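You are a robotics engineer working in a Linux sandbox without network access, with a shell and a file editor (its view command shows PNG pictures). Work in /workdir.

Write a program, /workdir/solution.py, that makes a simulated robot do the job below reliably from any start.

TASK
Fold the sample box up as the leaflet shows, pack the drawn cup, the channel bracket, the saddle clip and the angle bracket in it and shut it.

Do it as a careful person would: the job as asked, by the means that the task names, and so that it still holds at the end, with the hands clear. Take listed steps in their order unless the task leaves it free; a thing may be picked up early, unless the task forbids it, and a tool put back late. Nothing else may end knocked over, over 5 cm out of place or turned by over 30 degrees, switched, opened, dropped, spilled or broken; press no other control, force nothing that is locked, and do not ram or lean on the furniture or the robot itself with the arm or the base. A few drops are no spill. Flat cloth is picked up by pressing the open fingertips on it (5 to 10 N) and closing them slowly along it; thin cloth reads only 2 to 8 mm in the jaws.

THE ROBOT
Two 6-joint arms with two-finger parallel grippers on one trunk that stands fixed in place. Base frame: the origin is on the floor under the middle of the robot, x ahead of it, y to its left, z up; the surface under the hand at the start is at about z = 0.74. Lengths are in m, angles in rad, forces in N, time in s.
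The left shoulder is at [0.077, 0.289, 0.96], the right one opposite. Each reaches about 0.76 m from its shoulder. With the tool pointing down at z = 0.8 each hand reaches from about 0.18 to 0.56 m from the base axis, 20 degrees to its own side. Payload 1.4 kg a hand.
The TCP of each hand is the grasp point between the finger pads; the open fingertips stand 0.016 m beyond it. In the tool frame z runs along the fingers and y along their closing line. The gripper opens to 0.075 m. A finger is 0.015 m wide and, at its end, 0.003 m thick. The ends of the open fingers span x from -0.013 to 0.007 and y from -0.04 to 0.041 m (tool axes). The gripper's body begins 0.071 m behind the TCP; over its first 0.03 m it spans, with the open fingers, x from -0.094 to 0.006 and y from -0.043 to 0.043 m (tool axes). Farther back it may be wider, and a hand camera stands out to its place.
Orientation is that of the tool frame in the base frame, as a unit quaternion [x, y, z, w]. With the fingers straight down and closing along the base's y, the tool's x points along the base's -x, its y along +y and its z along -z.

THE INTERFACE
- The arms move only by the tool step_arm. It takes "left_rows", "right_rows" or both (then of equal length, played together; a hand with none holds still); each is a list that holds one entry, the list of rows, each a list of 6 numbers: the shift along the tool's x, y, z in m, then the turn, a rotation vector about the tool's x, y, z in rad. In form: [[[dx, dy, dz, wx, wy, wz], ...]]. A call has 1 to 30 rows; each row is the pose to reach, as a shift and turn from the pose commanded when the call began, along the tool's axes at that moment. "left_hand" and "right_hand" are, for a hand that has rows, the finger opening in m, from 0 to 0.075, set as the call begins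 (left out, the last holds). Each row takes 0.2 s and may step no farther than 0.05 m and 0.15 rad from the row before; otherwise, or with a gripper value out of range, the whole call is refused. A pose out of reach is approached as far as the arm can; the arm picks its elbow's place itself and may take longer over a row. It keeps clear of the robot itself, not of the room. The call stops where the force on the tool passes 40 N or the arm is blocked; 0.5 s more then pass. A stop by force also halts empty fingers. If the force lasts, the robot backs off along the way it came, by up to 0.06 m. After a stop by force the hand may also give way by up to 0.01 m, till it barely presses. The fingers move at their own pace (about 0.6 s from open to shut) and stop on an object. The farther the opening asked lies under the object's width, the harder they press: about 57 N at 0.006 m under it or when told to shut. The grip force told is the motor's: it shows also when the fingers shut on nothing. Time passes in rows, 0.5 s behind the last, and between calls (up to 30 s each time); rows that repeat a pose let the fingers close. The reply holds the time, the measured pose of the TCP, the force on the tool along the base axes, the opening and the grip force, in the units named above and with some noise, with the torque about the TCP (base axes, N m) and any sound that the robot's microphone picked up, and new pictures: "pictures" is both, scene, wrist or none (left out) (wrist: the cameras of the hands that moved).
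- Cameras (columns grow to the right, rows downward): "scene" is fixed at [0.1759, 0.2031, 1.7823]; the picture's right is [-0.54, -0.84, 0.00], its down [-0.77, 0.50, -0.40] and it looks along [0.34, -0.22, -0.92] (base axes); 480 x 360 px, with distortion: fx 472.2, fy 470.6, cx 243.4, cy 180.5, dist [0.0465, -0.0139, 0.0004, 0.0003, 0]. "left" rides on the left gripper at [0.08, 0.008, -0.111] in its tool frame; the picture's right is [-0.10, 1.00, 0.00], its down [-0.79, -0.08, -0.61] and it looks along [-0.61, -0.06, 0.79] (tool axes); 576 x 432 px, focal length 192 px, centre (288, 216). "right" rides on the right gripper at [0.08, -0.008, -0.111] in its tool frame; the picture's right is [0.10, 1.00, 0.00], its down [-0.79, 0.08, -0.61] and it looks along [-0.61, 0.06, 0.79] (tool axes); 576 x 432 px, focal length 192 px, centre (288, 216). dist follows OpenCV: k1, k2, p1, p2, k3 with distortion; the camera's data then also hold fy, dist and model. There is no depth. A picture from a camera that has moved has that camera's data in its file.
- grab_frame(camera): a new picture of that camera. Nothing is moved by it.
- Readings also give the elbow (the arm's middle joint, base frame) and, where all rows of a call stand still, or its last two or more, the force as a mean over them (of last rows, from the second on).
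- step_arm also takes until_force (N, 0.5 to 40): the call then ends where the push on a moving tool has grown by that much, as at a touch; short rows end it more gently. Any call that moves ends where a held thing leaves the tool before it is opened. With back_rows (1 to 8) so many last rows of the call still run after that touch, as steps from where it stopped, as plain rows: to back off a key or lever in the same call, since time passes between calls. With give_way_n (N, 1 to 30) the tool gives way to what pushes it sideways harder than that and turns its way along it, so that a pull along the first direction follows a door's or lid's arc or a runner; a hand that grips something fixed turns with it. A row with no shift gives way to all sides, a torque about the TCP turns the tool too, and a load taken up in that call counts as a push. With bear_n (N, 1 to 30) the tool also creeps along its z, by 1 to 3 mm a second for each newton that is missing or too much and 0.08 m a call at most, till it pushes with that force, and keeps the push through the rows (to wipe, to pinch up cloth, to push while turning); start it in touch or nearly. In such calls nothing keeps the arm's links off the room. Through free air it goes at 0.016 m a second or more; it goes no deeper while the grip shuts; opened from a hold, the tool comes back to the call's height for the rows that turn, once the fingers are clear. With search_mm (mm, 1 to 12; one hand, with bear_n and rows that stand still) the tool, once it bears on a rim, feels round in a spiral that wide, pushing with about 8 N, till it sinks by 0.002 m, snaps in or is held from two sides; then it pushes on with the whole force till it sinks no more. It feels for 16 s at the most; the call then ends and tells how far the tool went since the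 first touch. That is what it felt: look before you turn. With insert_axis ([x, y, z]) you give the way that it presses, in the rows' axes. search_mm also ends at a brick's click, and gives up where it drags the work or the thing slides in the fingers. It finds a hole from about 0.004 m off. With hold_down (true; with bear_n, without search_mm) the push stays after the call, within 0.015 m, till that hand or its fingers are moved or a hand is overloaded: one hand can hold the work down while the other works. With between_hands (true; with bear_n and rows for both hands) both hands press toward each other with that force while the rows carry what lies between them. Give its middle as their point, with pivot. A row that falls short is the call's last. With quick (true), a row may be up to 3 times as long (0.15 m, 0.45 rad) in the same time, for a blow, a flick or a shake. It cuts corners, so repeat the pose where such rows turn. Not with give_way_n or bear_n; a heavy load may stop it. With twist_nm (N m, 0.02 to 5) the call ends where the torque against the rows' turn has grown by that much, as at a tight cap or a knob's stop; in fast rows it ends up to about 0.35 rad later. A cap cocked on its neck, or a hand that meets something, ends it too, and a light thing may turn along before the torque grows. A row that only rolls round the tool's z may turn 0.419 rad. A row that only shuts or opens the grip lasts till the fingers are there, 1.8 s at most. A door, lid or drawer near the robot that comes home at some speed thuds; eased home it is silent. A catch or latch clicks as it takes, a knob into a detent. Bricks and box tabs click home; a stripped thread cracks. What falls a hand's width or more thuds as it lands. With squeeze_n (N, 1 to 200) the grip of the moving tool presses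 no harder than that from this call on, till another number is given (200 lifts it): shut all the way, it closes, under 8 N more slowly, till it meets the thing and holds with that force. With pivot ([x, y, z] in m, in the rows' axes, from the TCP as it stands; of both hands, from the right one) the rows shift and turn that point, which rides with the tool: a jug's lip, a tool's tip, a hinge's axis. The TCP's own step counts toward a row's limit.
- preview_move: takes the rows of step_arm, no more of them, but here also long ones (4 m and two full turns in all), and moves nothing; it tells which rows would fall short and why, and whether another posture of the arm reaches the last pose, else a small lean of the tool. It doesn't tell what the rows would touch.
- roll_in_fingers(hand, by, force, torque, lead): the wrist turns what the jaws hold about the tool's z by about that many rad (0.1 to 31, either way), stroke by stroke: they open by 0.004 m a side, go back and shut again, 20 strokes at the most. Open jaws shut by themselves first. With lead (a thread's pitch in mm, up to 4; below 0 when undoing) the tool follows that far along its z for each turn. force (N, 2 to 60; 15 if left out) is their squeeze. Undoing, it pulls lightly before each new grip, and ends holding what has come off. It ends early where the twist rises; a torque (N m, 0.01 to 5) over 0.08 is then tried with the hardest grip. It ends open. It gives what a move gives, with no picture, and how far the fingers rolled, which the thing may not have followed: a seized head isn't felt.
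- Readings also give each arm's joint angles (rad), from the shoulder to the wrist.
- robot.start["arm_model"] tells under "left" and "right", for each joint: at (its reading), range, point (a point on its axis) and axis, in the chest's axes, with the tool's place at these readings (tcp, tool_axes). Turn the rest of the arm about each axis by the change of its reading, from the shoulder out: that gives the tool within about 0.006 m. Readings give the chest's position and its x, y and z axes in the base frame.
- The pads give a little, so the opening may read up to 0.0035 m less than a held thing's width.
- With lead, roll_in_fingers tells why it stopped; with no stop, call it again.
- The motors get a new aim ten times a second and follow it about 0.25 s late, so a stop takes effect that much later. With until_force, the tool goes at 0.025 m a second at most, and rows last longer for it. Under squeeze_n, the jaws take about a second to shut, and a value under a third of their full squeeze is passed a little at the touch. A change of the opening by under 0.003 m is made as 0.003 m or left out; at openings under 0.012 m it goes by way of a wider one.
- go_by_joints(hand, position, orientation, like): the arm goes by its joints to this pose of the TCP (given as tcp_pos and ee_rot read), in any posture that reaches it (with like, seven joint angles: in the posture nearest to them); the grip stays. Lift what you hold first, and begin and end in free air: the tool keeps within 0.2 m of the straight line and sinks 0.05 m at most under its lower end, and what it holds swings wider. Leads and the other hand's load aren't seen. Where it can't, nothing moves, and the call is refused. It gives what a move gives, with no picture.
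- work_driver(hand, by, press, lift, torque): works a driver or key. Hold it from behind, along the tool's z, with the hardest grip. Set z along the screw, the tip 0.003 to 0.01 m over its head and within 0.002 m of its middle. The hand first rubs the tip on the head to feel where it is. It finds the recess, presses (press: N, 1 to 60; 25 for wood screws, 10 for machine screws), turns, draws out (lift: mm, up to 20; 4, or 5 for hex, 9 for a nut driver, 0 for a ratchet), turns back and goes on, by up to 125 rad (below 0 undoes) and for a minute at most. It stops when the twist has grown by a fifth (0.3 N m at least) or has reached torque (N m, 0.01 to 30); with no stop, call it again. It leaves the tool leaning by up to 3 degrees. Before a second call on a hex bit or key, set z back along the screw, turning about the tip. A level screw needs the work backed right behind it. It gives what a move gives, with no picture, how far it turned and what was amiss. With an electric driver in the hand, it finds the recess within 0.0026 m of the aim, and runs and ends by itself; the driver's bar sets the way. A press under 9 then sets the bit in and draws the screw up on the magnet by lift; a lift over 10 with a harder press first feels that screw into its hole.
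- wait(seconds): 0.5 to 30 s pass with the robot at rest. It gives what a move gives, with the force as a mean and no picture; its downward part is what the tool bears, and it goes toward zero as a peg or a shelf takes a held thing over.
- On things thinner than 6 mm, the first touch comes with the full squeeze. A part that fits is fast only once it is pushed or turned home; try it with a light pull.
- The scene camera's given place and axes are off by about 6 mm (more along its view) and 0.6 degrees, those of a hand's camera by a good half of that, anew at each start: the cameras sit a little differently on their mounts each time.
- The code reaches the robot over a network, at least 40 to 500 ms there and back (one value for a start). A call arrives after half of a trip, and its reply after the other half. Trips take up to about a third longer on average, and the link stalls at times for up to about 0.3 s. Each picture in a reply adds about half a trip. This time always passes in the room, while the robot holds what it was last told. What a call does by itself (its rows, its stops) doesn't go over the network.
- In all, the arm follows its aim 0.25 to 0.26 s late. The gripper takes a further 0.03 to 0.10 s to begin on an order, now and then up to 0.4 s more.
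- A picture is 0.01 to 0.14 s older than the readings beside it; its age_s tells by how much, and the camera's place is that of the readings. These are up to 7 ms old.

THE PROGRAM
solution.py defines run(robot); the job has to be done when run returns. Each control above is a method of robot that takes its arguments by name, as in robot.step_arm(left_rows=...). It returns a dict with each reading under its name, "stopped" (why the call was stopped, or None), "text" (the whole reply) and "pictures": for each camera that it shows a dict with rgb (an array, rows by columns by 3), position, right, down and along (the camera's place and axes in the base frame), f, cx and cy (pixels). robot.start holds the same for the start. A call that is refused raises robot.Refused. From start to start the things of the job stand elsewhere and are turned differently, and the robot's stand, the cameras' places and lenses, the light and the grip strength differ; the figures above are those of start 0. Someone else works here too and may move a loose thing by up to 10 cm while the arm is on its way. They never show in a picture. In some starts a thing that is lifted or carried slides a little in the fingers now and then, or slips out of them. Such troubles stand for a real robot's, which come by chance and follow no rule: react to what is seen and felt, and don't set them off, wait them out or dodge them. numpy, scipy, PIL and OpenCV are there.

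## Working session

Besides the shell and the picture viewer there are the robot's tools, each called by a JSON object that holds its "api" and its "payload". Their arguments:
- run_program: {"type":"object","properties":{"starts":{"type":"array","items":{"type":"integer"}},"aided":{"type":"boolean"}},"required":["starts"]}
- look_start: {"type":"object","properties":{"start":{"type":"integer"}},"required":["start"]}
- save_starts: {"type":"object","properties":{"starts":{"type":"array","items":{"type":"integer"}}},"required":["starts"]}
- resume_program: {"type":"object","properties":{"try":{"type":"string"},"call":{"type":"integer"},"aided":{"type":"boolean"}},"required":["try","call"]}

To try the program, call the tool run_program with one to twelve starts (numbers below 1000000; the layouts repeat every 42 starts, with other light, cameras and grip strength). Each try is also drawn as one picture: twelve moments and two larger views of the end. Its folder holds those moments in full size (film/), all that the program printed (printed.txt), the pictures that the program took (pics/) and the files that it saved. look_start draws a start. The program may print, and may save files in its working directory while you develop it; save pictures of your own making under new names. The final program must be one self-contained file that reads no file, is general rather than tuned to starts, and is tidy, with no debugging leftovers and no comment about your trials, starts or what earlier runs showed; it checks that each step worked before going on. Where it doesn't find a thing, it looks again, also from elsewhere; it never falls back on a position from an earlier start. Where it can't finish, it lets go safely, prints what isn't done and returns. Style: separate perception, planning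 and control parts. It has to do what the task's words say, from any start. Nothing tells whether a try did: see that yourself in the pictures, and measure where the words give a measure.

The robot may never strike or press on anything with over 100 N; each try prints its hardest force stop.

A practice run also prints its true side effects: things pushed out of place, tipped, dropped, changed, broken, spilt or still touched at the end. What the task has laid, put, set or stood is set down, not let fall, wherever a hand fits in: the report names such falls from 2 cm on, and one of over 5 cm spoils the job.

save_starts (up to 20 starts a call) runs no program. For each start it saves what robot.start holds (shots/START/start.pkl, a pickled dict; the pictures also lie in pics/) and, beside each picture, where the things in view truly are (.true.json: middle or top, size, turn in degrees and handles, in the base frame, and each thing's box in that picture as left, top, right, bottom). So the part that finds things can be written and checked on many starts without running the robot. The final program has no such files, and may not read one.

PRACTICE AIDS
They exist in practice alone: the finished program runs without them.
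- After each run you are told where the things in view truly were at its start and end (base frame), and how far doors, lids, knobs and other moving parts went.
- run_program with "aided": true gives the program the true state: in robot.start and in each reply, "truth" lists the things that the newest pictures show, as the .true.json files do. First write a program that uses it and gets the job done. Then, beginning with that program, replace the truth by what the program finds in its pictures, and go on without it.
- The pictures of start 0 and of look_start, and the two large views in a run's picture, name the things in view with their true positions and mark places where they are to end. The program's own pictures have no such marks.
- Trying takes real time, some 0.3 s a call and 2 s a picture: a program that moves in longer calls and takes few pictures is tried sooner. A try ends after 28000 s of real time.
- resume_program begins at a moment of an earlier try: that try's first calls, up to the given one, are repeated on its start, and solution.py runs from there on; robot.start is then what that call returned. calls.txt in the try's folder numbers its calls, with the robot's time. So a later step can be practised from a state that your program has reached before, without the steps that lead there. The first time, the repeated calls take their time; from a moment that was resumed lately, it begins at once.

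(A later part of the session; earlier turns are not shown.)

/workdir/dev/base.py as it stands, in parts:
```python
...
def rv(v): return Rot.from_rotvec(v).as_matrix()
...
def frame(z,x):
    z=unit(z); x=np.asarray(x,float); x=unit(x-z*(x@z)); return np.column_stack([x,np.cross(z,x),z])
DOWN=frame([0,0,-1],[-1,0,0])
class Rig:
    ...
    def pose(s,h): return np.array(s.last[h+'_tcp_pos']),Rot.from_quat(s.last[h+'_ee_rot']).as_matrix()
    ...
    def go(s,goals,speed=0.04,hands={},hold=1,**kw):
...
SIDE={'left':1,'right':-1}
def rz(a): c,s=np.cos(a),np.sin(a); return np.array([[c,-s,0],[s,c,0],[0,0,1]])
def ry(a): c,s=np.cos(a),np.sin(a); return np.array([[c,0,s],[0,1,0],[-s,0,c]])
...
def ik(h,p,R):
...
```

View /workdir/tmp/b.png

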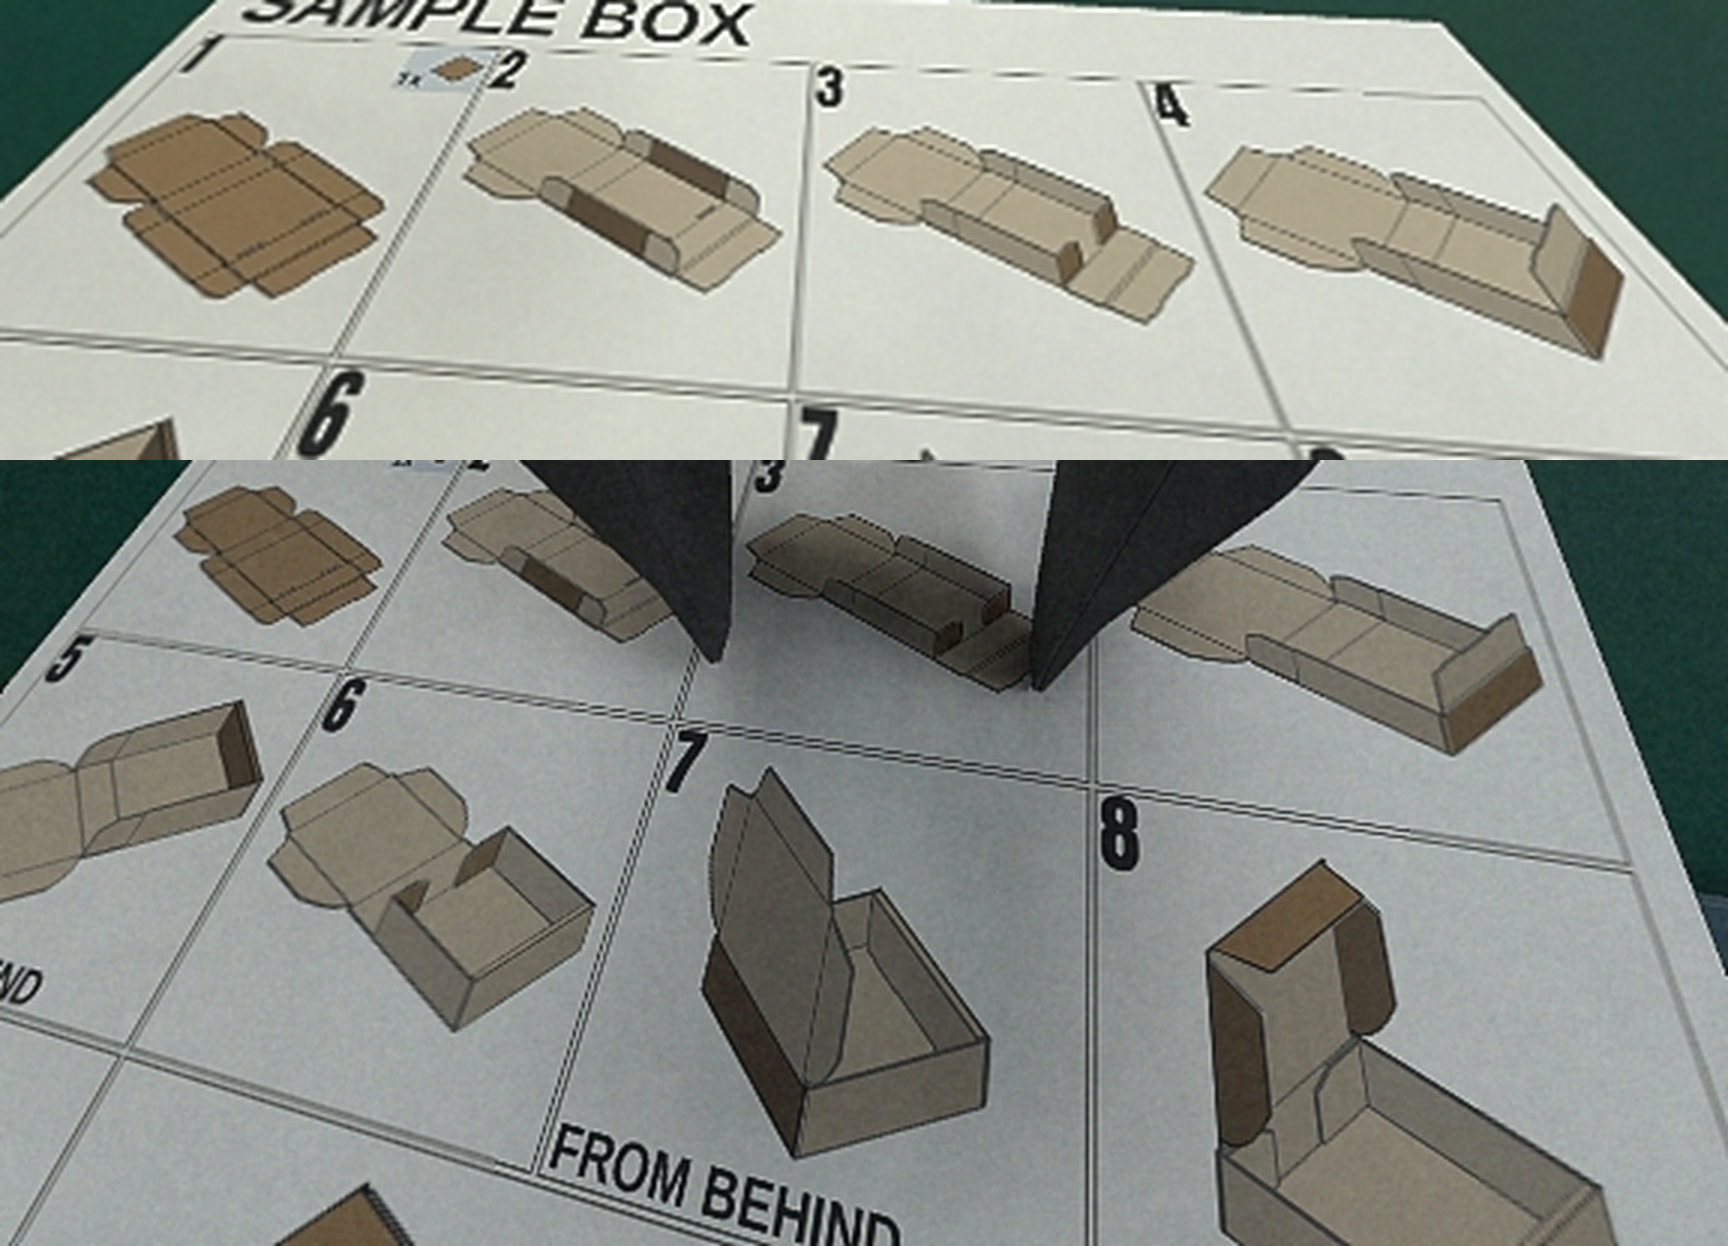

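```bash
cd /workdir; cat > dev/truth.py <<'E'
import json,pickle,numpy as np
def truth(s):
    T={}
    for c in ['scene','left','right']:
        for t in json.load(open(f'/workdir/shots/{s}/pics/000_{c}.true.json'))['things']:
            T[t['name']]=t
    return T
def start(s): return pickle.load(open(f'/workdir/shots/{s}/start.pkl','rb'))
E
cat > tmp/lay.py <<'E'
exec(open('dev/base.py').read());exec(open('dev/truth.py').read())
from collections import defaultdict
D=defaultdict(list)
for s in range(42):
    T=truth(s); b=T['sample box']; c=np.array(b['centre']); R=rz(np.radians(b['yaw']))
    for n,t in T.items():
        if n.startswith('sample box '):
            for k in ['centre','pivot','handles','top']:
                if k in t: D[n,k].append(R.T@(np.array(t[k]).reshape(-1,3)[0]-c))
            if 'axis' in t: D[n,'axis'].append(R.T@t['axis']/1000); D[n,'so'].append(np.array([*t['shut_open'],0])/1000)
for n in sorted({k[0] for k in D}):
    print(n[11:],*[f"{k[1]} {(np.mean(v,0)*1000).round(1)}" for k,v in D.items() if k[0]==n],len(D.get((n,'centre'),[])))
for s in range(0,42,4):
    d=start(s)
    for h in ['left','right']:
        c=d['pictures'][h]; R=Rot.from_quat(d[h+'_ee_rot']).as_matrix()
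        print(s,h,(R.T@(c['position']-d[h+'_tcp_pos'])).round(4),(R.T@c['along']).round(3),(R.T@c['right']).round(3),c['f'],c['cx'],c['cy'],c['rgb'].shape,c.get('dist'),d[h+'_tcp_pos'])
E
python3 tmp/lay.py
```

```text
back wall centre [ -0.1 107.4   0. ] pivot [ 0.  81.6  0. ] axis [1. 0. 0.] so [90.  0.  0.] 37
front wall centre [  -0.1 -107.3    0. ] pivot [ -0.  -81.6   0. ] axis [-1.  0.  0.] so [90.  0.  0.] 36
inner wall centre [  -0.1 -164.6    0. ] pivot [  -0.1 -139.4    0. ] handles [  -0.1 -181.7    0. ] axis [-1.  0.  0.] so [90.  0.  0.] 31
inside top [-0.   1.6  2. ] 0
left back ear centre [-112.2  106.8    0. ] pivot [-112.9   78.2    0. ] handles [-101.8  128.7    0. ] axis [1. 0. 0.] so [90.  0.  0.] 26
left front ear centre [-112.  -107.5    0. ] pivot [-112.7  -78.2    0. ] handles [-101.8 -130.2    0. ] axis [-1. -0.  0.] so [90.  0.  0.] 34
left lid wing centre [-101.7  212.5    0. ] pivot [-82.  209.3   0. ] handles [-117.   224.5    0. ] axis [0. 1. 0.] so [90.  0.  0.] 31
left side centre [-112.2   -0.2    0. ] pivot [-86.6  -0.1   0. ] axis [-0.  1.  0.] so [90.  0.  0.] 30
lid centre [ -0.  209.4   0. ] pivot [ -0.  132.7   0. ] axis [ 1. -0.  0.] so [90.  0.  0.] 35
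lid flap centre [ -0.1 306.8   0. ] pivot [ -0.1 285.7   0. ] handles [ -0.1 320.6   0. ] axis [1. 0. 0.] so [90.  0.  0.] 30
right back ear centre [112.1 106.6   0. ] pivot [112.9  78.1   0. ] handles [107.9 128.6   0. ] axis [ 1. -0.  0.] so [90.  0.  0.] 20
right front ear centre [ 111.8 -107.5    0. ] pivot [112.6 -78.4   0. ] handles [ 107.6 -130.2    0. ] axis [-1.  0.  0.] so [90.  0.  0.] 22
right lid wing centre [101.8 212.6   0. ] pivot [ 82.2 209.2   0. ] handles [117.2 224.3   0. ] axis [-0. -1.  0.] so [90.  0.  0.] 22
right side centre [112.1   0.1   0. ] pivot [86.6  0.   0. ] axis [ 0. -1.  0.] so [90.  0.  0.] 20
wall top centre [  -0.1 -136.2    0. ] pivot [  -0.1 -132.5    0. ] axis [-1.  0.  0.] so [90.  0.  0.] 31
0 left [ 0.0804  0.0078 -0.1103] [-0.61  -0.061  0.79 ] [-0.098  0.995  0.001] 192.5 288.0 216.0 (432, 576, 3) None [0.3157, 0.1066, 0.9524]
0 right [ 0.0798 -0.007  -0.1098] [-0.61   0.059  0.79 ] [0.097 0.995 0.001] 192.5 288.0 216.0 (432, 576, 3) None [0.299, -0.1478, 0.992]
4 left [ 0.0803  0.008  -0.1101] [-0.611 -0.06   0.789] [-0.098  0.995 -0.   ] 192.5 288.0 216.0 (432, 576, 3) None [0.3088, 0.1165, 0.9514]
4 right [ 0.079  -0.0089 -0.1097] [-0.611  0.061  0.789] [ 0.098  0.995 -0.001] 192.5 288.0 216.0 (432, 576, 3) None [0.2882, -0.1684, 0.9967]
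8 left [ 0.0808  0.0082 -0.1101] [-0.61  -0.058  0.79 ] [-0.095  0.995  0.   ] 192.5 288.0 216.0 (432, 576, 3) None [0.3151, 0.1074, 0.9532]
8 right [ 0.0813 -0.0095 -0.1099] [-0.61   0.061  0.79 ] [ 0.1    0.995 -0.001] 192.5 288.0 216.0 (432, 576, 3) None [0.3204, -0.5297, 0.9526]
12 left [ 0.0805  0.0077 -0.1106] [-0.608 -0.059  0.792] [-0.096  0.995  0.001] 192.5 288.0 216.0 (432, 576, 3) None [0.3659, 0.2032, 0.9527]
12 right [ 0.0793 -0.0085 -0.1102] [-0.608  0.059  0.792] [ 0.097  0.995 -0.   ] 192.5 288.0 216.0 (432, 576, 3) None [0.3171, -0.1002, 0.9527]
16 left [ 0.0807  0.008  -0.1101] [-0.608 -0.062  0.791] [-0.097  0.995  0.003] 192.5 288.0 216.0 (432, 576, 3) None [0.3583, 0.1683, 0.9523]
16 right [ 0.0801 -0.0091 -0.1101] [-0.609  0.057  0.791] [0.097 0.995 0.003] 192.5 288.0 216.0 (432, 576, 3) None [0.2982, -0.1506, 0.9713]
20 left [ 0.0803  0.0082 -0.1099] [-0.608 -0.058  0.791] [-0.096  0.995 -0.001] 192.5 288.0 216.0 (432, 576, 3) None [0.3584, 0.1646, 0.9515]
20 right [ 0.0823 -0.0076 -0.1098] [-0.607  0.059  0.792] [ 0.097  0.995 -0.   ] 192.5 288.0 216.0 (432, 576, 3) None [0.2758, -0.4509, 0.9797]
24 left [ 0.0806  0.0075 -0.1102] [-0.61  -0.059  0.79 ] [-0.097  0.995 -0.001] 192.5 288.0 216.0 (432, 576, 3) None [0.3196, 0.0853, 0.9524]
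24 right [ 0.0793 -0.0082 -0.1099] [-0.61   0.059  0.79 ] [ 0.096  0.995 -0.   ] 192.5 288.0 216.0 (432, 576, 3) None [0.3534, -0.2344, 0.9513]
28 left [ 0.0808  0.0082 -0.1099] [-0.61 -0.06  0.79] [-0.099  0.995 -0.001] 192.5 288.0 216.0 (432, 576, 3) None [0.322, 0.0976, 0.9529]
28 right [ 0.0821 -0.0069 -0.1099] [-0.609  0.06   0.791] [ 0.096  0.995 -0.001] 192.5 288.0 216.0 (432, 576, 3) None [0.3552, -0.2468, 0.9864]
32 left [ 0.0803  0.0081 -0.1102] [-0.609 -0.059  0.791] [-0.097  0.995 -0.   ] 192.5 288.0 216.0 (432, 576, 3) None [0.2636, 0.0762, 0.9922]
32 right [ 0.0819 -0.0073 -0.11  ] [-0.609  0.061  0.791] [ 0.098  0.995 -0.001] 192.5 288.0 216.0 (432, 576, 3) None [0.3019, -0.1427, 0.9932]
36 left [ 0.0803  0.0077 -0.1102] [-0.61  -0.059  0.79 ] [-0.096  0.995  0.   ] 192.5 288.0 216.0 (432, 576, 3) None [0.319, 0.5361, 0.953]
36 right [ 0.0805 -0.0059 -0.1095] [-0.611  0.062  0.789] [0.101 0.995 0.   ] 192.5 288.0 216.0 (432, 576, 3) None [0.3358, -0.5138, 0.953]
40 left [ 0.0805  0.0079 -0.1099] [-0.611 -0.059  0.79 ] [-0.095  0.995  0.002] 192.5 288.0 216.0 (432, 576, 3) None [0.2564, 0.0909, 0.9986]
40 right [ 0.0788 -0.0075 -0.1103] [-0.61  0.06  0.79] [0.097 0.995 0.   ] 192.5 288.0 216.0 (432, 576, 3) None [0.3149, -0.1122, 0.9522]
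```

```bash
cd /workdir; cat >> dev/base.py <<'E'
def project(c,P):
    d=np.asarray(P)-c['position']; z=d@c['along']; x=d@c['right']/z; y=d@c['down']/z
    if c.get('dist') is not None:
        k1,k2,p1,p2,k3=c['dist']; r=x*x+y*y; g=1+k1*r+k2*r*r+k3*r**3
        x,y=x*g+2*p1*x*y+p2*(r+2*x*x),y*g+p1*(r+2*y*y)+2*p2*x*y
    return np.stack([c['cx']+c['f']*x,c['cy']+c.get('fy',c['f'])*y],-1)
E
cat > dev/e1.py <<'E'
def run(robot):
    g=Rig(robot)
    b=[t for t in robot.start['truth'] if t['name']=='sample box'][0]
    c=np.array(b['centre']);Rb=rz(np.radians(b['yaw']))
    print(type(robot.start['truth']),len(robot.start['truth']))
    out=[]
    for h,y,z in [('right',-0.1,0.2),('right',-0.12,0.12),('right',0.02,0.13),('left',0.1,0.24),('left',0.22,0.13),('left',0.1,0.13)]:
        o='left' if h=='right' else 'right'
        R=Rb@ry(np.radians(15))@DOWN
        cam=c+Rb@np.array([-0.0,y,z+0.06])
        p=cam-R@np.array([0.08,0,-0.111])
        print(p,ik(h,p,R))
        r=g.go({h:(p,R),o:(np.array([0.3,0.5*SIDE[o],0.98]),DOWN)},pictures='wrist')
        out.append(r['pictures'][h])
    pickle.dump(out,open('pics.pkl','wb'))
E
cat dev/base.py dev/e1.py > solution.py
```

```text
(no output)
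```

{"api": "run_program", "payload": {"starts": [40], "aided": true}}

```text
start 40: the program ran to its end; ended at 12 s after 6 calls; force stops 0; side effects: none; picture: runs/007_start40/film.png
truly, at the start (base frame, m): sample box middle [0.407, -0.031, 0.741], turned -6.0 degrees; drawn cup middle [0.383, -0.358, 0.749], turned 87.0 degrees; sample box inside top [0.407, -0.029, 0.743], turned -6.0 degrees; channel bracket middle [0.32, -0.323, 0.749], turned 113.0 degrees; saddle clip middle [0.374, 0.359, 0.749], turned -81.0 degrees; angle bracket middle [0.492, 0.403, 0.749], turned 139.0 degrees; sample box left front ear middle [0.284, -0.126, 0.741], turned to -0.0 degrees (shut 90.0, open 0.0); sample box front wall middle [0.395, -0.137, 0.741], turned to -0.0 degrees (shut 90.0, open 0.0); sample box left side middle [0.295, -0.019, 0.741], turned to 0.0 degrees (shut 90.0, open 0.0); sample box wall top middle [0.392, -0.166, 0.741], turned to -0.0 degrees (shut 90.0, open 0.0); sample box inner wall middle [0.389, -0.194, 0.741], turned to -0.0 degrees (shut 90.0, open 0.0); sample box left back ear middle [0.307, 0.087, 0.741], turned to 0.0 degrees (shut 90.0, open 0.0); sample box left lid wing middle [0.328, 0.191, 0.741], turned to 0.0 degrees (shut 90.0, open 0.0); sample box right front ear middle [0.507, -0.149, 0.741], turned to -0.0 degrees (shut 90.0, open 0.0); sample box back wall middle [0.418, 0.076, 0.741], turned to -0.0 degrees (shut 90.0, open 0.0); sample box right side middle [0.518, -0.042, 0.741], turned to 0.0 degrees (shut 90.0, open 0.0)
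truly, at the end (base frame, m): sample box middle [0.407, -0.031, 0.741], turned -6.0 degrees; drawn cup middle [0.383, -0.358, 0.749], turned 87.0 degrees; sample box inside top [0.407, -0.029, 0.743], turned -6.0 degrees; channel bracket middle [0.32, -0.323, 0.749], turned 113.0 degrees; saddle clip middle [0.374, 0.359, 0.749], turned -81.0 degrees; angle bracket middle [0.492, 0.403, 0.749], turned 139.0 degrees; sample box lid middle [0.429, 0.177, 0.741], turned to 0.0 degrees (shut 90.0, open 0.0); sample box left lid wing middle [0.328, 0.191, 0.741], turned to 0.0 degrees (shut 90.0, open 0.0); sample box back wall middle [0.418, 0.076, 0.741], turned to -0.0 degrees (shut 90.0, open 0.0); sample box lid flap middle [0.439, 0.274, 0.741], turned to 0.0 degrees (shut 90.0, open 0.0); sample box right lid wing middle [0.53, 0.17, 0.741], turned to 0.0 degrees (shut 90.0, open 0.0); sample box left back ear middle [0.307, 0.087, 0.741], turned to 0.0 degrees (shut 90.0, open 0.0); sample box right back ear middle [0.529, 0.064, 0.741], turned to 0.0 degrees (shut 90.0, open 0.0); sample box left side middle [0.295, -0.019, 0.741], turned to 0.0 degrees (shut 90.0, open 0.0); sample box right side middle [0.518, -0.042, 0.741], turned to 0.0 degrees (shut 90.0, open 0.0); sample box inner wall middle [0.389, -0.194, 0.741], turned to -0.0 degrees (shut 90.0, open 0.0)
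truly, parts that move: sample box left front ear turns from 90 (shut) to 0 (open) degrees: -0 at the start, -0 to -0 on the way, -0 at the end; sample box front wall turns from 90 (shut) to 0 (open) degrees: -0 at the start, -0 to -0 on the way, -0 at the end; sample box left side turns from 90 (shut) to 0 (open) degrees: 0 at the start, 0 to 0 on the way, 0 at the end; sample box wall top turns from 90 (shut) to 0 (open) degrees: -0 at the start, -0 to -0 on the way, -0 at the end; sample box inner wall turns from 90 (shut) to 0 (open) degrees: -0 at the start, -0 to -0 on the way, -0 at the end; sample box left back ear turns from 90 (shut) to 0 (open) degrees: 0 at the start, 0 to 0 on the way, 0 at the end; sample box left lid wing turns from 90 (shut) to 0 (open) degrees: 0 at the start, 0 to 0 on the way, 0 at the end; sample box right front ear turns from 90 (shut) to 0 (open) degrees: -0 at the start, -0 to -0 on the way, -0 at the end
<class 'list'> 16
[ 0.4448 -0.1355  0.8731] (array([0.3196, 1.1587, 0.5392, 1.6832, 1.464 , 0.4115]), np.float64(0.0057569005096790304), np.float64(-0.14720392391232062))
right t 2.6 err [-17.4264   2.9265  12.7233] [-0.4192 -2.6782  0.3691] F [-5.5, -2.3, -0.8] None
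left t 2.6 err [ -6.3 -39.9   2.8] [0.3438 0.2292 0.3438] F [-2.7, -2.6, -2.0] None
[ 0.4427 -0.1554  0.7931] (array([0.2822, 1.1346, 0.906 , 1.3443, 1.473 , 0.375 ]), np.float64(0.028327217148786887), np.float64(0.1917245499500866))
right t 4.1 err [-11.5358   5.917   14.9233] [ 0.0228 -2.9295  0.3078] F [0.4, 0.9, 0.4] None
left t 4.1 err [ -6.2 -39.7   2.8] [0.3438 0.2292 0.3438] F [-2.4, -1.1, -2.0] None
[ 0.4574 -0.0162  0.8031] (array([0.5179, 1.454 , 0.2402, 1.6617, 1.4193, 0.6063]), np.float64(-0.03853125237580812), np.float64(-0.12571581805131782))
right t 5.6 err [-17.4698 -37.6161  11.5233] [ 0.5299 -3.6537  0.9302] F [-4.3, -1.5, 1.4] None
left t 5.6 err [ -6.  -39.8   2.9] [0.3438 0.2292 0.3438] F [-2.6, -1.6, -2.2] None
[0.4657 0.0634 0.9131] (array([0.4639, 1.2626, 0.2402, 1.8846, 1.4797, 0.3479]), np.float64(-0.05762094523652528), np.float64(-0.3486416025906913))
left t 8.3 err [-59.1321 112.5222  24.7233] [-0.421  -6.1409  1.7263] F [-2.2, 0.5, -0.6] None
right t 8.3 err [ 25.4 100.2 -53.2] [ 0.4583  1.8332 -1.2603] F [2.7, -1.4, 0.2] None
[0.4783 0.1827 0.8031] (array([0.2457, 1.4481, 0.2402, 1.7126, 1.5344, 0.1362]), np.float64(-0.005589665691475232), np.float64(-0.17660427192293837))
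left t 10.2 err [-51.7755 105.7795  29.0233] [-0.9141 -6.1253  2.3729] F [0.7, -0.2, 0.0] None
right t 10.2 err [ 25.   99.8 -53.1] [ 0.4583  1.9478 -1.3749] F [1.5, 0.1, -0.4] None
[0.4657 0.0634 0.8031] (array([0.4639, 1.4541, 0.2402, 1.6931, 1.4797, 0.3479]), np.float64(-0.03431858271031496), np.float64(-0.1570918333985003))
left t 11.8 err [-49.0321 109.9222  25.4233] [-0.5346 -6.135   1.7413] F [-3.8, 1.6, -0.2] None
right t 11.8 err [ 24.9  99.8 -53.1] [ 0.4583  1.9478 -1.3749] F [2.5, -0.4, -0.2] None
```

```bash
cd /workdir; python3 -c "
from PIL import Image
import glob,pickle
P=pickle.load(open('runs/007_start40/pics.pkl','rb'))
W=Image.new('RGB',(576*3,432*2))
for i in range(6):
    W.paste(Image.fromarray(P[i]['rgb']),(576*(i%3),432*(i//3)))
W.save('tmp/b.png')"; ls runs/007_start40
```

```text
calls.txt
film
film.png
pics
pics.pkl
printed.txt
solution.py
```

View /workdir/tmp/b.png

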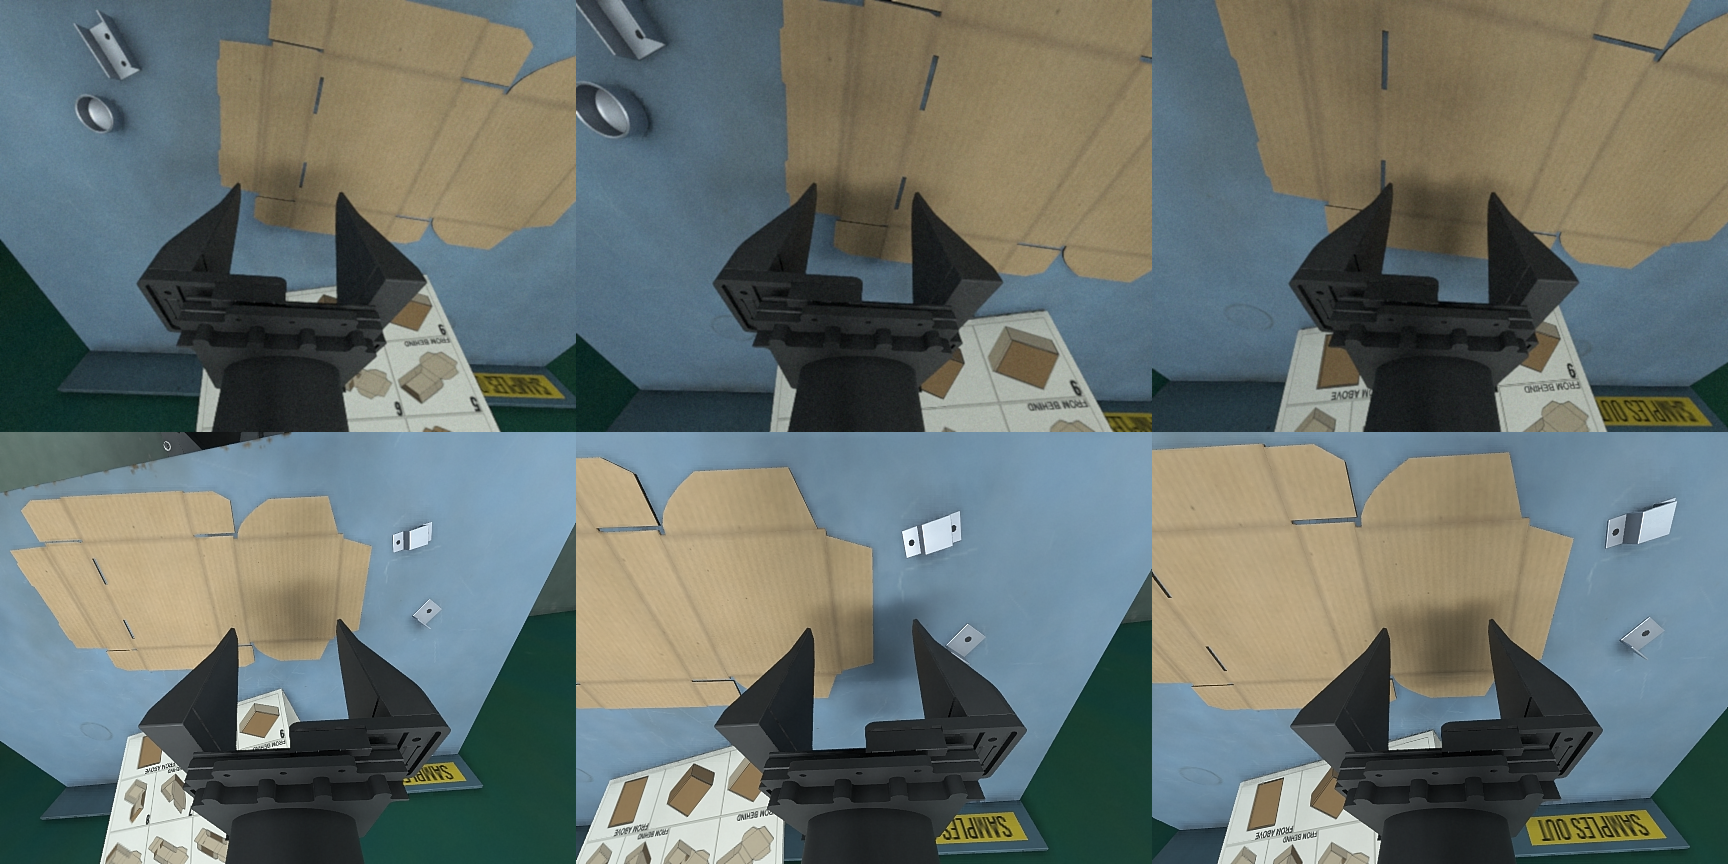

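```bash
cd /workdir; cat > tmp/rect.py <<'E'
exec(open('dev/base.py').read())
from scipy.optimize import minimize
from scipy.ndimage import map_coordinates, gaussian_filter
P=pickle.load(open('runs/007_start40/pics.pkl','rb'))
c0=np.array([0.407,-0.031,0.7428]);Rb=rz(np.radians(-6))
def cam(c,x):
    R=rv(x[3:]*0.01);d=dict(c);d['position']=c['position']+x[:3]*0.002
    for k in ['right','down','along']: d[k]=R@c[k]
    return d
L=[((-.08,y),(.08,y)) for y in [-.0816,.0816,.1327,.2857,-.136]]+[((s*.0866,-.07),(s*.0866,.07)) for s in (1,-1)]+[((s*.082,.15),(s*.082,.27)) for s in (1,-1)]+[((s*.095,t*.0782),(s*.13,t*.0782)) for s in (1,-1) for t in (1,-1)]
pts=np.concatenate([np.linspace(a,b,int(np.linalg.norm(np.subtract(a,b))/0.002)) for a,b in L])
W=lambda q: c0+np.c_[q,np.zeros(len(q))]@Rb.T
outs=[]
for i in [3,0,4]:
    c=P[i];im=c['rgb'].astype(float);g=im.mean(2)
    card=cv2.erode((im[...,0]>im[...,2]*1.2).astype(np.uint8),np.ones((3,3))).astype(float)
    best=None
    def ridge(s):
        n=lambda s: gaussian_filter(g*card,s)/(gaussian_filter(card,s)+1e-6)
        return np.clip((n(s*3)-n(s))/(n(s*3)+1),-.02,.06)*card
    R1=gaussian_filter(ridge(2),1);R2=ridge(1.2)
    def f(x,R):
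        uv=project(cam(c,x),W(pts)); return -map_coordinates(R,[uv[:,1]-.5,uv[:,0]-.5],order=1).mean()*100
    rng=np.random.default_rng(0)
    X=rng.normal(size=(3000,6))*[2,2,2,3,3,3]; X=X[np.argsort([f(x,R1) for x in X])[:12]]
    r=min([minimize(f,x,args=(R1,),method='Powell') for x in X],key=lambda r:r.fun)
    r=minimize(f,r.x,args=(R2,),method='Powell');print(r.fun,r.x)
    xs=np.arange(-.15,.15,.00033333);ys=np.arange(-.21,.34,.00033333)
    G=np.stack(np.meshgrid(ys,xs)[::-1],-1).reshape(-1,2)
    uv=project(cam(c,r.x),W(G)).reshape(len(xs),len(ys),2).astype(np.float32)-.5
    o=cv2.remap(c['rgb'],uv[...,0],uv[...,1],cv2.INTER_CUBIC)
    np.save(f'tmp/rect{i}.npy',o.copy())
    for v in np.arange(-.2,.34,.02):
        u=int(round((v+.21)*3000));o[::6,u]=(255,0,0);cv2.putText(o,str(int(round(v*1000))),(u+2,12),0,.4,(255,255,255))
    for v in np.arange(-.14,.15,.02):
        u=int(round((v+.15)*3000));o[u,::6]=(255,0,0);cv2.putText(o,str(int(round(v*1000))),(2,u-2),0,.4,(255,255,255))
    outs.append(o)
cv2.imwrite('tmp/a.png',np.vstack([outs[0],np.hstack([outs[1][:500,:900],outs[2][:500,900:]])])[...,::-1])
E
python3 tmp/rect.py
```

```text
-3.4344656282619392 [ 0.3663 -3.1938 -2.6689  2.4975 -2.6059  2.5148]
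-2.580521996930387 [-1.7595  0.639  -3.5546 -1.8398 -4.8856  4.8905]
-2.197749401589016 [ 1.3195 -1.6263 -2.7151  1.4885 -1.5946  1.9266]
```

View /workdir/tmp/a.png

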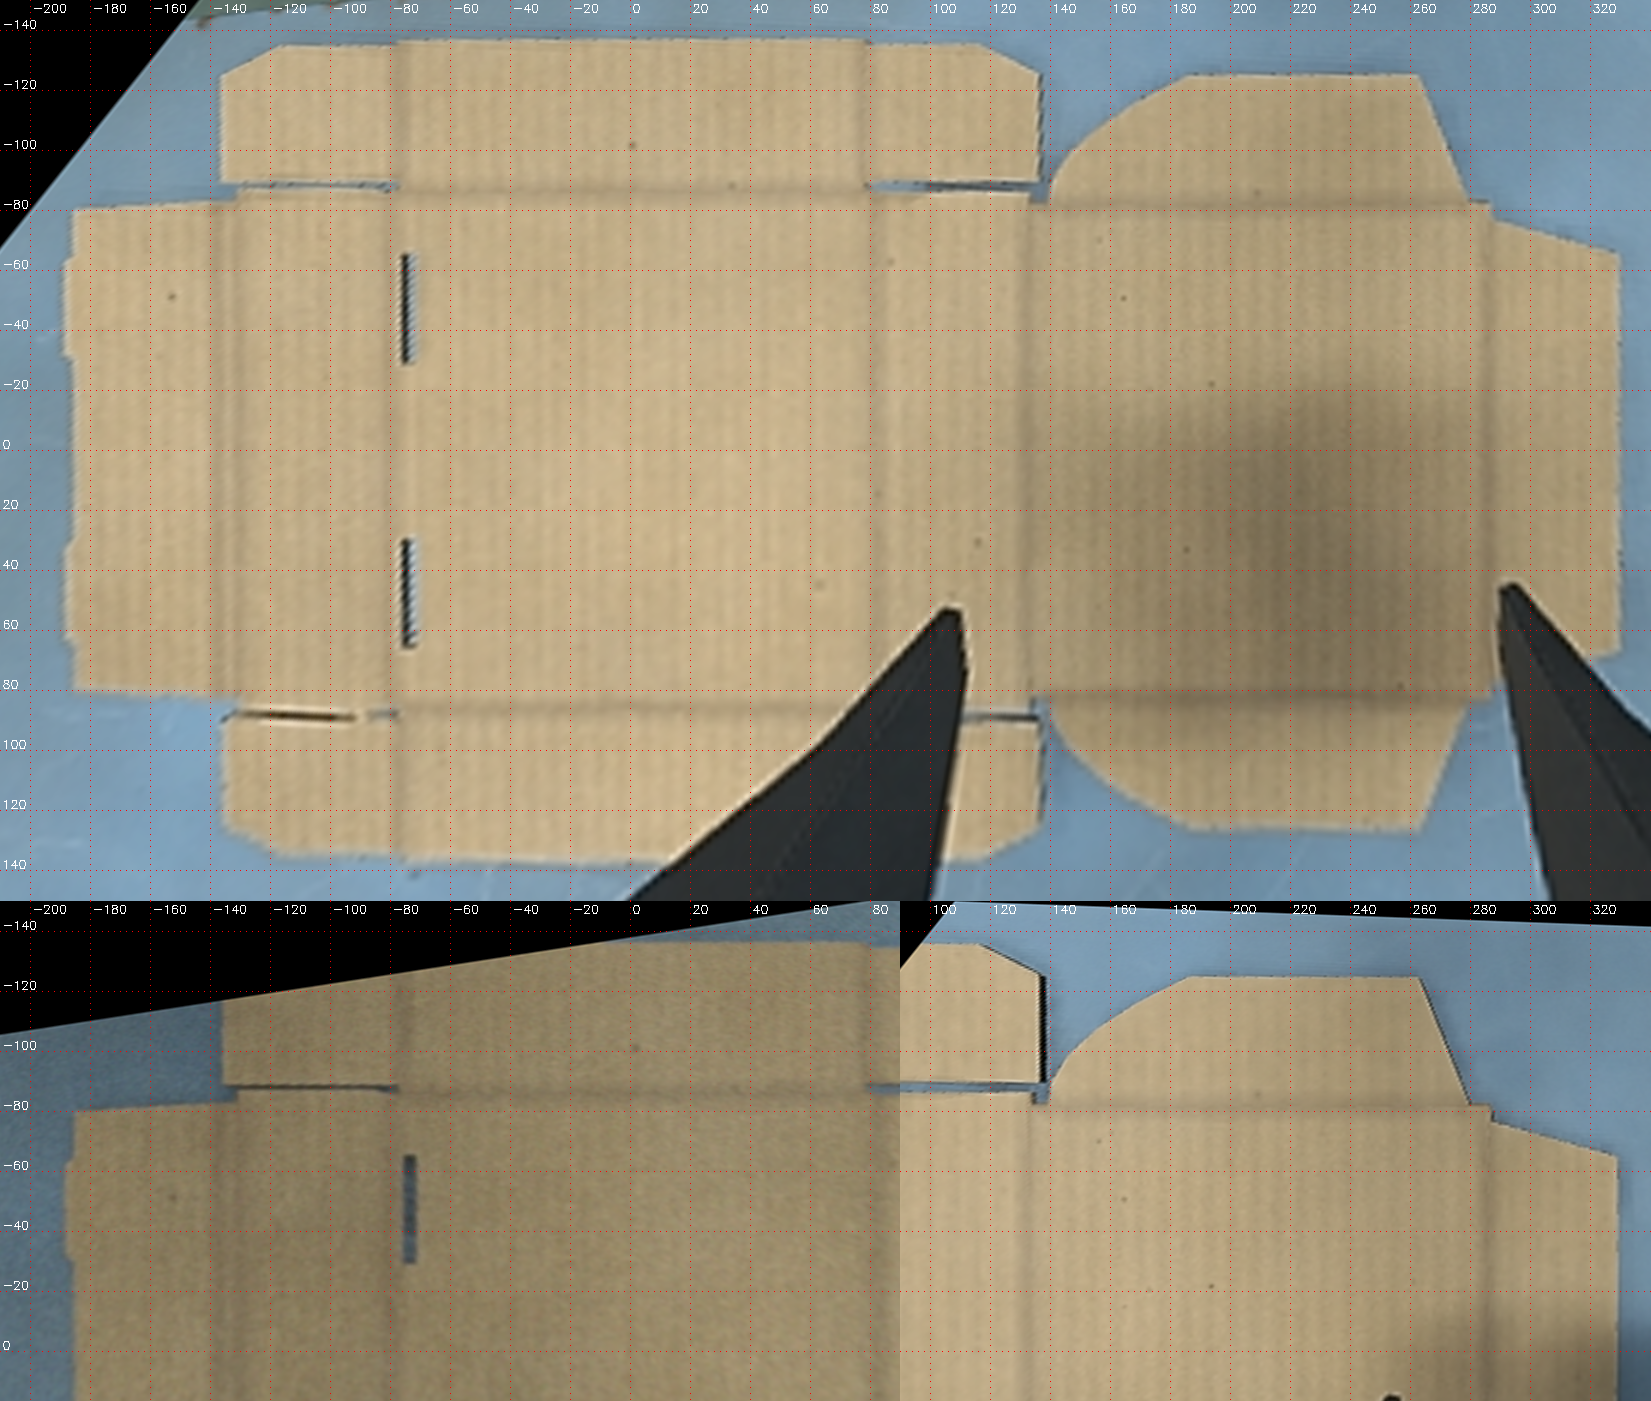

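```bash
cd /workdir; cat > dev/e1.py <<'E'
def run(robot):
    g=Rig(robot)
    out=[]
    def shot(pr,Rr,pl,Rl,gap):
        print(ik('right',pr,Rr)[1:],ik('left',pl,Rl)[1:])
        r=g.go({'right':(pr,Rr),'left':(pl,Rl)},pictures='wrist',hands={'right':gap},hold=3)
        out.append((r['pictures'],g.pose('right'),g.pose('left'),r['right_finger_gap']))
    Rl=frame([0.1,-1,-0.8],[0,0,-1])
    Rl=frame([0,-1,-0.5],[0,0,-1])
    pl=np.array([0.33,0.10,0.93])
    shot(np.array([0.33,-0.08,0.83]),DOWN,pl,Rl,0.075)
    shot(np.array([0.33,-0.08,0.83]),DOWN,pl,Rl,0.0)
    shot(np.array([0.33,-0.08,0.83]),rz(-1.2)@DOWN,pl,Rl,0.0)
    shot(np.array([0.33,-0.08,0.83]),rz(-1.2)@DOWN,pl,Rl,0.075)
    shot(np.array([0.33,-0.08,0.83]),rz(0)@DOWN,pl,Rl,0.075)
    shot(np.array([0.33,-0.08,0.83]),rz(1.57)@DOWN,pl,Rl,0.075)
    shot(np.array([0.33,-0.08,0.83]),rz(1.57)@DOWN,pl,Rl,0.0)
    pickle.dump(out,open('pics.pkl','wb'))
E
cat dev/base.py dev/e1.py > solution.py
```

```text
(no output)
```

{"api": "run_program", "payload": {"starts": [40]}}

```text
start 40: the program ran to its end; ended at 20 s after 7 calls; force stops 0; side effects: none; picture: runs/008_start40/film.png
truly, at the start (base frame, m): sample box middle [0.407, -0.031, 0.741], turned -6.0 degrees; drawn cup middle [0.383, -0.358, 0.749], turned 87.0 degrees; sample box inside top [0.407, -0.029, 0.743], turned -6.0 degrees; channel bracket middle [0.32, -0.323, 0.749], turned 113.0 degrees; saddle clip middle [0.374, 0.359, 0.749], turned -81.0 degrees; angle bracket middle [0.492, 0.403, 0.749], turned 139.0 degrees; sample box left front ear middle [0.284, -0.126, 0.741], turned to -0.0 degrees (shut 90.0, open 0.0); sample box front wall middle [0.395, -0.137, 0.741], turned to -0.0 degrees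 (shut 90.0, open 0.0); sample box left side middle [0.295, -0.019, 0.741], turned to 0.0 degrees (shut 90.0, open 0.0); sample box wall top middle [0.392, -0.166, 0.741], turned to -0.0 degrees (shut 90.0, open 0.0); sample box inner wall middle [0.389, -0.194, 0.741], turned to -0.0 degrees (shut 90.0, open 0.0); sample box left back ear middle [0.307, 0.087, 0.741], turned to 0.0 degrees (shut 90.0, open 0.0); sample box left lid wing middle [0.328, 0.191, 0.741], turned to 0.0 degrees (shut 90.0, open 0.0); sample box right front ear middle [0.507, -0.149, 0.741], turned to -0.0 degrees (shut 90.0, open 0.0); sample box back wall middle [0.418, 0.076, 0.741], turned to -0.0 degrees (shut 90.0, open 0.0); sample box right side middle [0.518, -0.042, 0.741], turned to 0.0 degrees (shut 90.0, open 0.0)
truly, at the end (base frame, m): sample box middle [0.407, -0.031, 0.741], turned -6.0 degrees; drawn cup middle [0.383, -0.358, 0.749], turned 87.0 degrees; sample box inside top [0.407, -0.029, 0.743], turned -6.0 degrees; channel bracket middle [0.32, -0.323, 0.749], turned 113.0 degrees; saddle clip middle [0.374, 0.359, 0.749], turned -81.0 degrees; angle bracket middle [0.492, 0.403, 0.749], turned 139.0 degrees; sample box left front ear middle [0.284, -0.126, 0.741], turned to -0.0 degrees (shut 90.0, open 0.0); sample box left side middle [0.295, -0.019, 0.741], turned to 0.0 degrees (shut 90.0, open 0.0); sample box front wall middle [0.395, -0.137, 0.741], turned to -0.0 degrees (shut 90.0, open 0.0); sample box wall top middle [0.392, -0.166, 0.741], turned to -0.0 degrees (shut 90.0, open 0.0); sample box inner wall middle [0.389, -0.194, 0.741], turned to -0.0 degrees (shut 90.0, open 0.0); sample box left back ear middle [0.307, 0.087, 0.741], turned to 0.0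 degrees (shut 90.0, open 0.0); sample box back wall middle [0.418, 0.076, 0.741], turned to -0.0 degrees (shut 90.0, open 0.0); sample box right front ear middle [0.507, -0.149, 0.741], turned to -0.0 degrees (shut 90.0, open 0.0); sample box right side middle [0.518, -0.042, 0.741], turned to 0.0 degrees (shut 90.0, open 0.0); sample box left lid wing middle [0.328, 0.191, 0.741], turned to 0.0 degrees (shut 90.0, open 0.0)
truly, parts that move: sample box left front ear turns from 90 (shut) to 0 (open) degrees: -0 at the start, -0 to -0 on the way, -0 at the end; sample box front wall turns from 90 (shut) to 0 (open) degrees: -0 at the start, -0 to -0 on the way, -0 at the end; sample box left side turns from 90 (shut) to 0 (open) degrees: 0 at the start, 0 to 0 on the way, 0 at the end; sample box wall top turns from 90 (shut) to 0 (open) degrees: -0 at the start, -0 to -0 on the way, -0 at the end; sample box inner wall turns from 90 (shut) to 0 (open) degrees: -0 at the start, -0 to -0 on the way, -0 at the end; sample box left back ear turns from 90 (shut) to 0 (open) degrees: 0 at the start, 0 to 0 on the way, 0 at the end; sample box left lid wing turns from 90 (shut) to 0 (open) degrees: 0 at the start, 0 to 0 on the way, 0 at the end; sample box right front ear turns from 90 (shut) to 0 (open) degrees: -0 at the start, -0 to -0 on the way, -0 at the end
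(np.float64(0.1364688932186291), np.float64(0.676084338309558)) (np.float64(0.24546137061438583), np.float64(0.49050421683927914))
right t 4.0 err [ 2.9 -1.   4.7] [ 0.3438 -0.6875  0.    ] F [-0.5, 0.4, 1.9] None
left t 4.0 err [-2.6  0.5 -1.8] [0.3261 0.1278 0.2068] F [-2.0, -1.2, -0.5] None
(np.float64(0.1364688932186291), np.float64(0.676084338309558)) (np.float64(0.24546137061438583), np.float64(0.49050421683927914))
right t 6.0 err [ 2.7 -1.   4.1] [ 0.2292 -0.4584  0.    ] F [-0.6, 0.4, 0.7] None
left t 6.0 err [-2.5  0.6 -1.7] [ 0.3261 -0.0101  0.292 ] F [-3.0, -1.1, 0.1] None
(np.float64(0.18027322322722905), np.float64(0.299708293617569)) (np.float64(0.24546137061438583), np.float64(0.49050421683927914))
right t 9.1 err [-1.2  0.2 -2.3] [-0.5325  0.642   0.5168] F [1.4, 1.2, -0.1] None
left t 9.1 err [-2.2  0.6 -1.6] [ 0.3261 -0.0101  0.292 ] F [-2.6, -2.7, -0.2] None
(np.float64(0.18027322322722905), np.float64(0.299708293617569)) (np.float64(0.24546137061438583), np.float64(0.49050421683927914))
right t 11.1 err [-1.2 -0.5 -3.5] [-0.438   0.5773  0.1037] F [0.3, 0.8, -0.4] None
left t 11.1 err [-2.1  0.6 -1.5] [ 0.3261 -0.0101  0.292 ] F [-0.7, -0.3, 0.4] None
(np.float64(0.1364688932186291), np.float64(0.676084338309558)) (np.float64(0.24546137061438583), np.float64(0.49050421683927914))
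right t 14.2 err [ 0.6 -0.4  1.4] [ 0.2292 -0.4584 -0.6875] F [-1.5, -1.8, 0.3] None
left t 14.2 err [-1.8  0.8 -1.4] [ 0.3261 -0.0101  0.292 ] F [-1.5, -0.6, -1.0] None
(np.float64(0.1419736847489933), np.float64(0.6879022743664094)) (np.float64(0.24546137061438583), np.float64(0.49050421683927914))
right t 17.9 err [ 0.2 -1.8 -2.8] [-0.486   0.4864 -0.7648] F [2.4, 0.9, -0.9] None
left t 17.9 err [-1.6  0.8 -1.2] [ 0.2571 -0.079   0.3345] F [-2.7, -0.8, -0.5] None
(np.float64(0.1419736847489933), np.float64(0.6879022743664094)) (np.float64(0.24546137061438583), np.float64(0.49050421683927914))
right t 20.0 err [ 0.3 -1.6 -2.9] [-0.405   0.4054 -0.7648] F [1.3, -0.8, -0.5] None
left t 20.0 err [-1.4  0.8 -1.2] [ 0.2571 -0.079   0.3345] F [-2.0, -0.7, -0.3] None
```

```bash
cd /workdir; python3 -c "
from PIL import Image
import glob,pickle,numpy as np
P=pickle.load(open('runs/008_start40/pics.pkl','rb'))
W=Image.new('RGB',(576*3,432*2))
for i,k in enumerate([0,1,2,3,5,6]):
    W.paste(Image.fromarray((255*(P[k][0]['left']['rgb']/255)**0.6).astype('uint8')).rotate(180),(576*(i%3),432*(i//3)))
W.save('tmp/b.png')"
```

```text
(no output)
```

View /workdir/tmp/b.png

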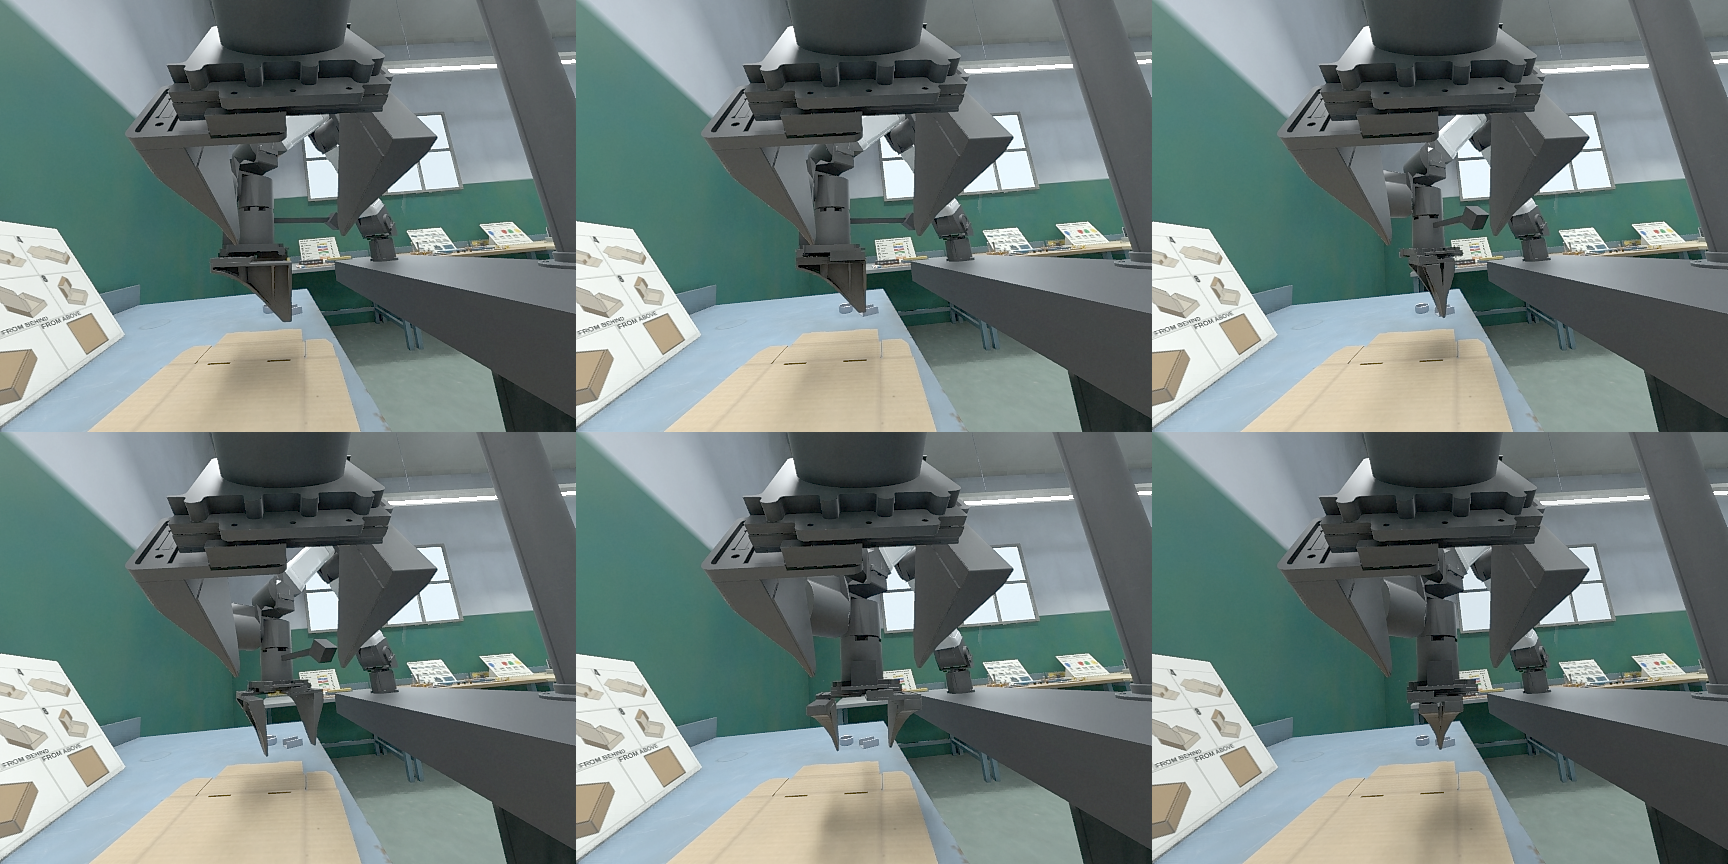

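```bash
cd /workdir; cat > tmp/k.py <<'E'
exec(open('dev/base.py').read())
P=pickle.load(open('runs/008_start40/pics.pkl','rb'))
outs=[]
for k,ax,off in [(1,0,0.0),(5,1,0),(6,1,0)]:
    c=P[k][0]['left'];p,R=P[k][1]
    a=np.arange(-.12,.12,.0004) if ax==0 else np.arange(-.1,.1,.0004);z=np.arange(-.2,.04,.0004)
    A,Z=np.meshgrid(a,z);G=np.zeros(A.shape+(3,));G[...,ax]=A;G[...,2]=Z
    uv=project(c,p+G.reshape(-1,3)@R.T).reshape(A.shape+(2,)).astype(np.float32)-.5
    o=cv2.remap((255*(c['rgb']/255)**0.55).astype('uint8'),uv[...,0],uv[...,1],cv2.INTER_CUBIC)
    for v in np.arange(a[0],a[-1],.02):
        u=int(round((v-a[0])*2500));o[::6,u]=(255,0,0);cv2.putText(o,str(int(round(v*1000))),(u+2,12),0,.4,(255,255,0))
    for v in np.arange(z[0],z[-1],.02):
        u=int(round((v-z[0])*2500));o[u,::6]=(255,0,0);cv2.putText(o,str(int(round(v*1000))),(2,u-2),0,.4,(255,255,0))
    outs.append(o)
cv2.imwrite('tmp/a.png',np.hstack(outs)[...,::-1])
E
python3 tmp/k.py
```

```text
(no output)
```

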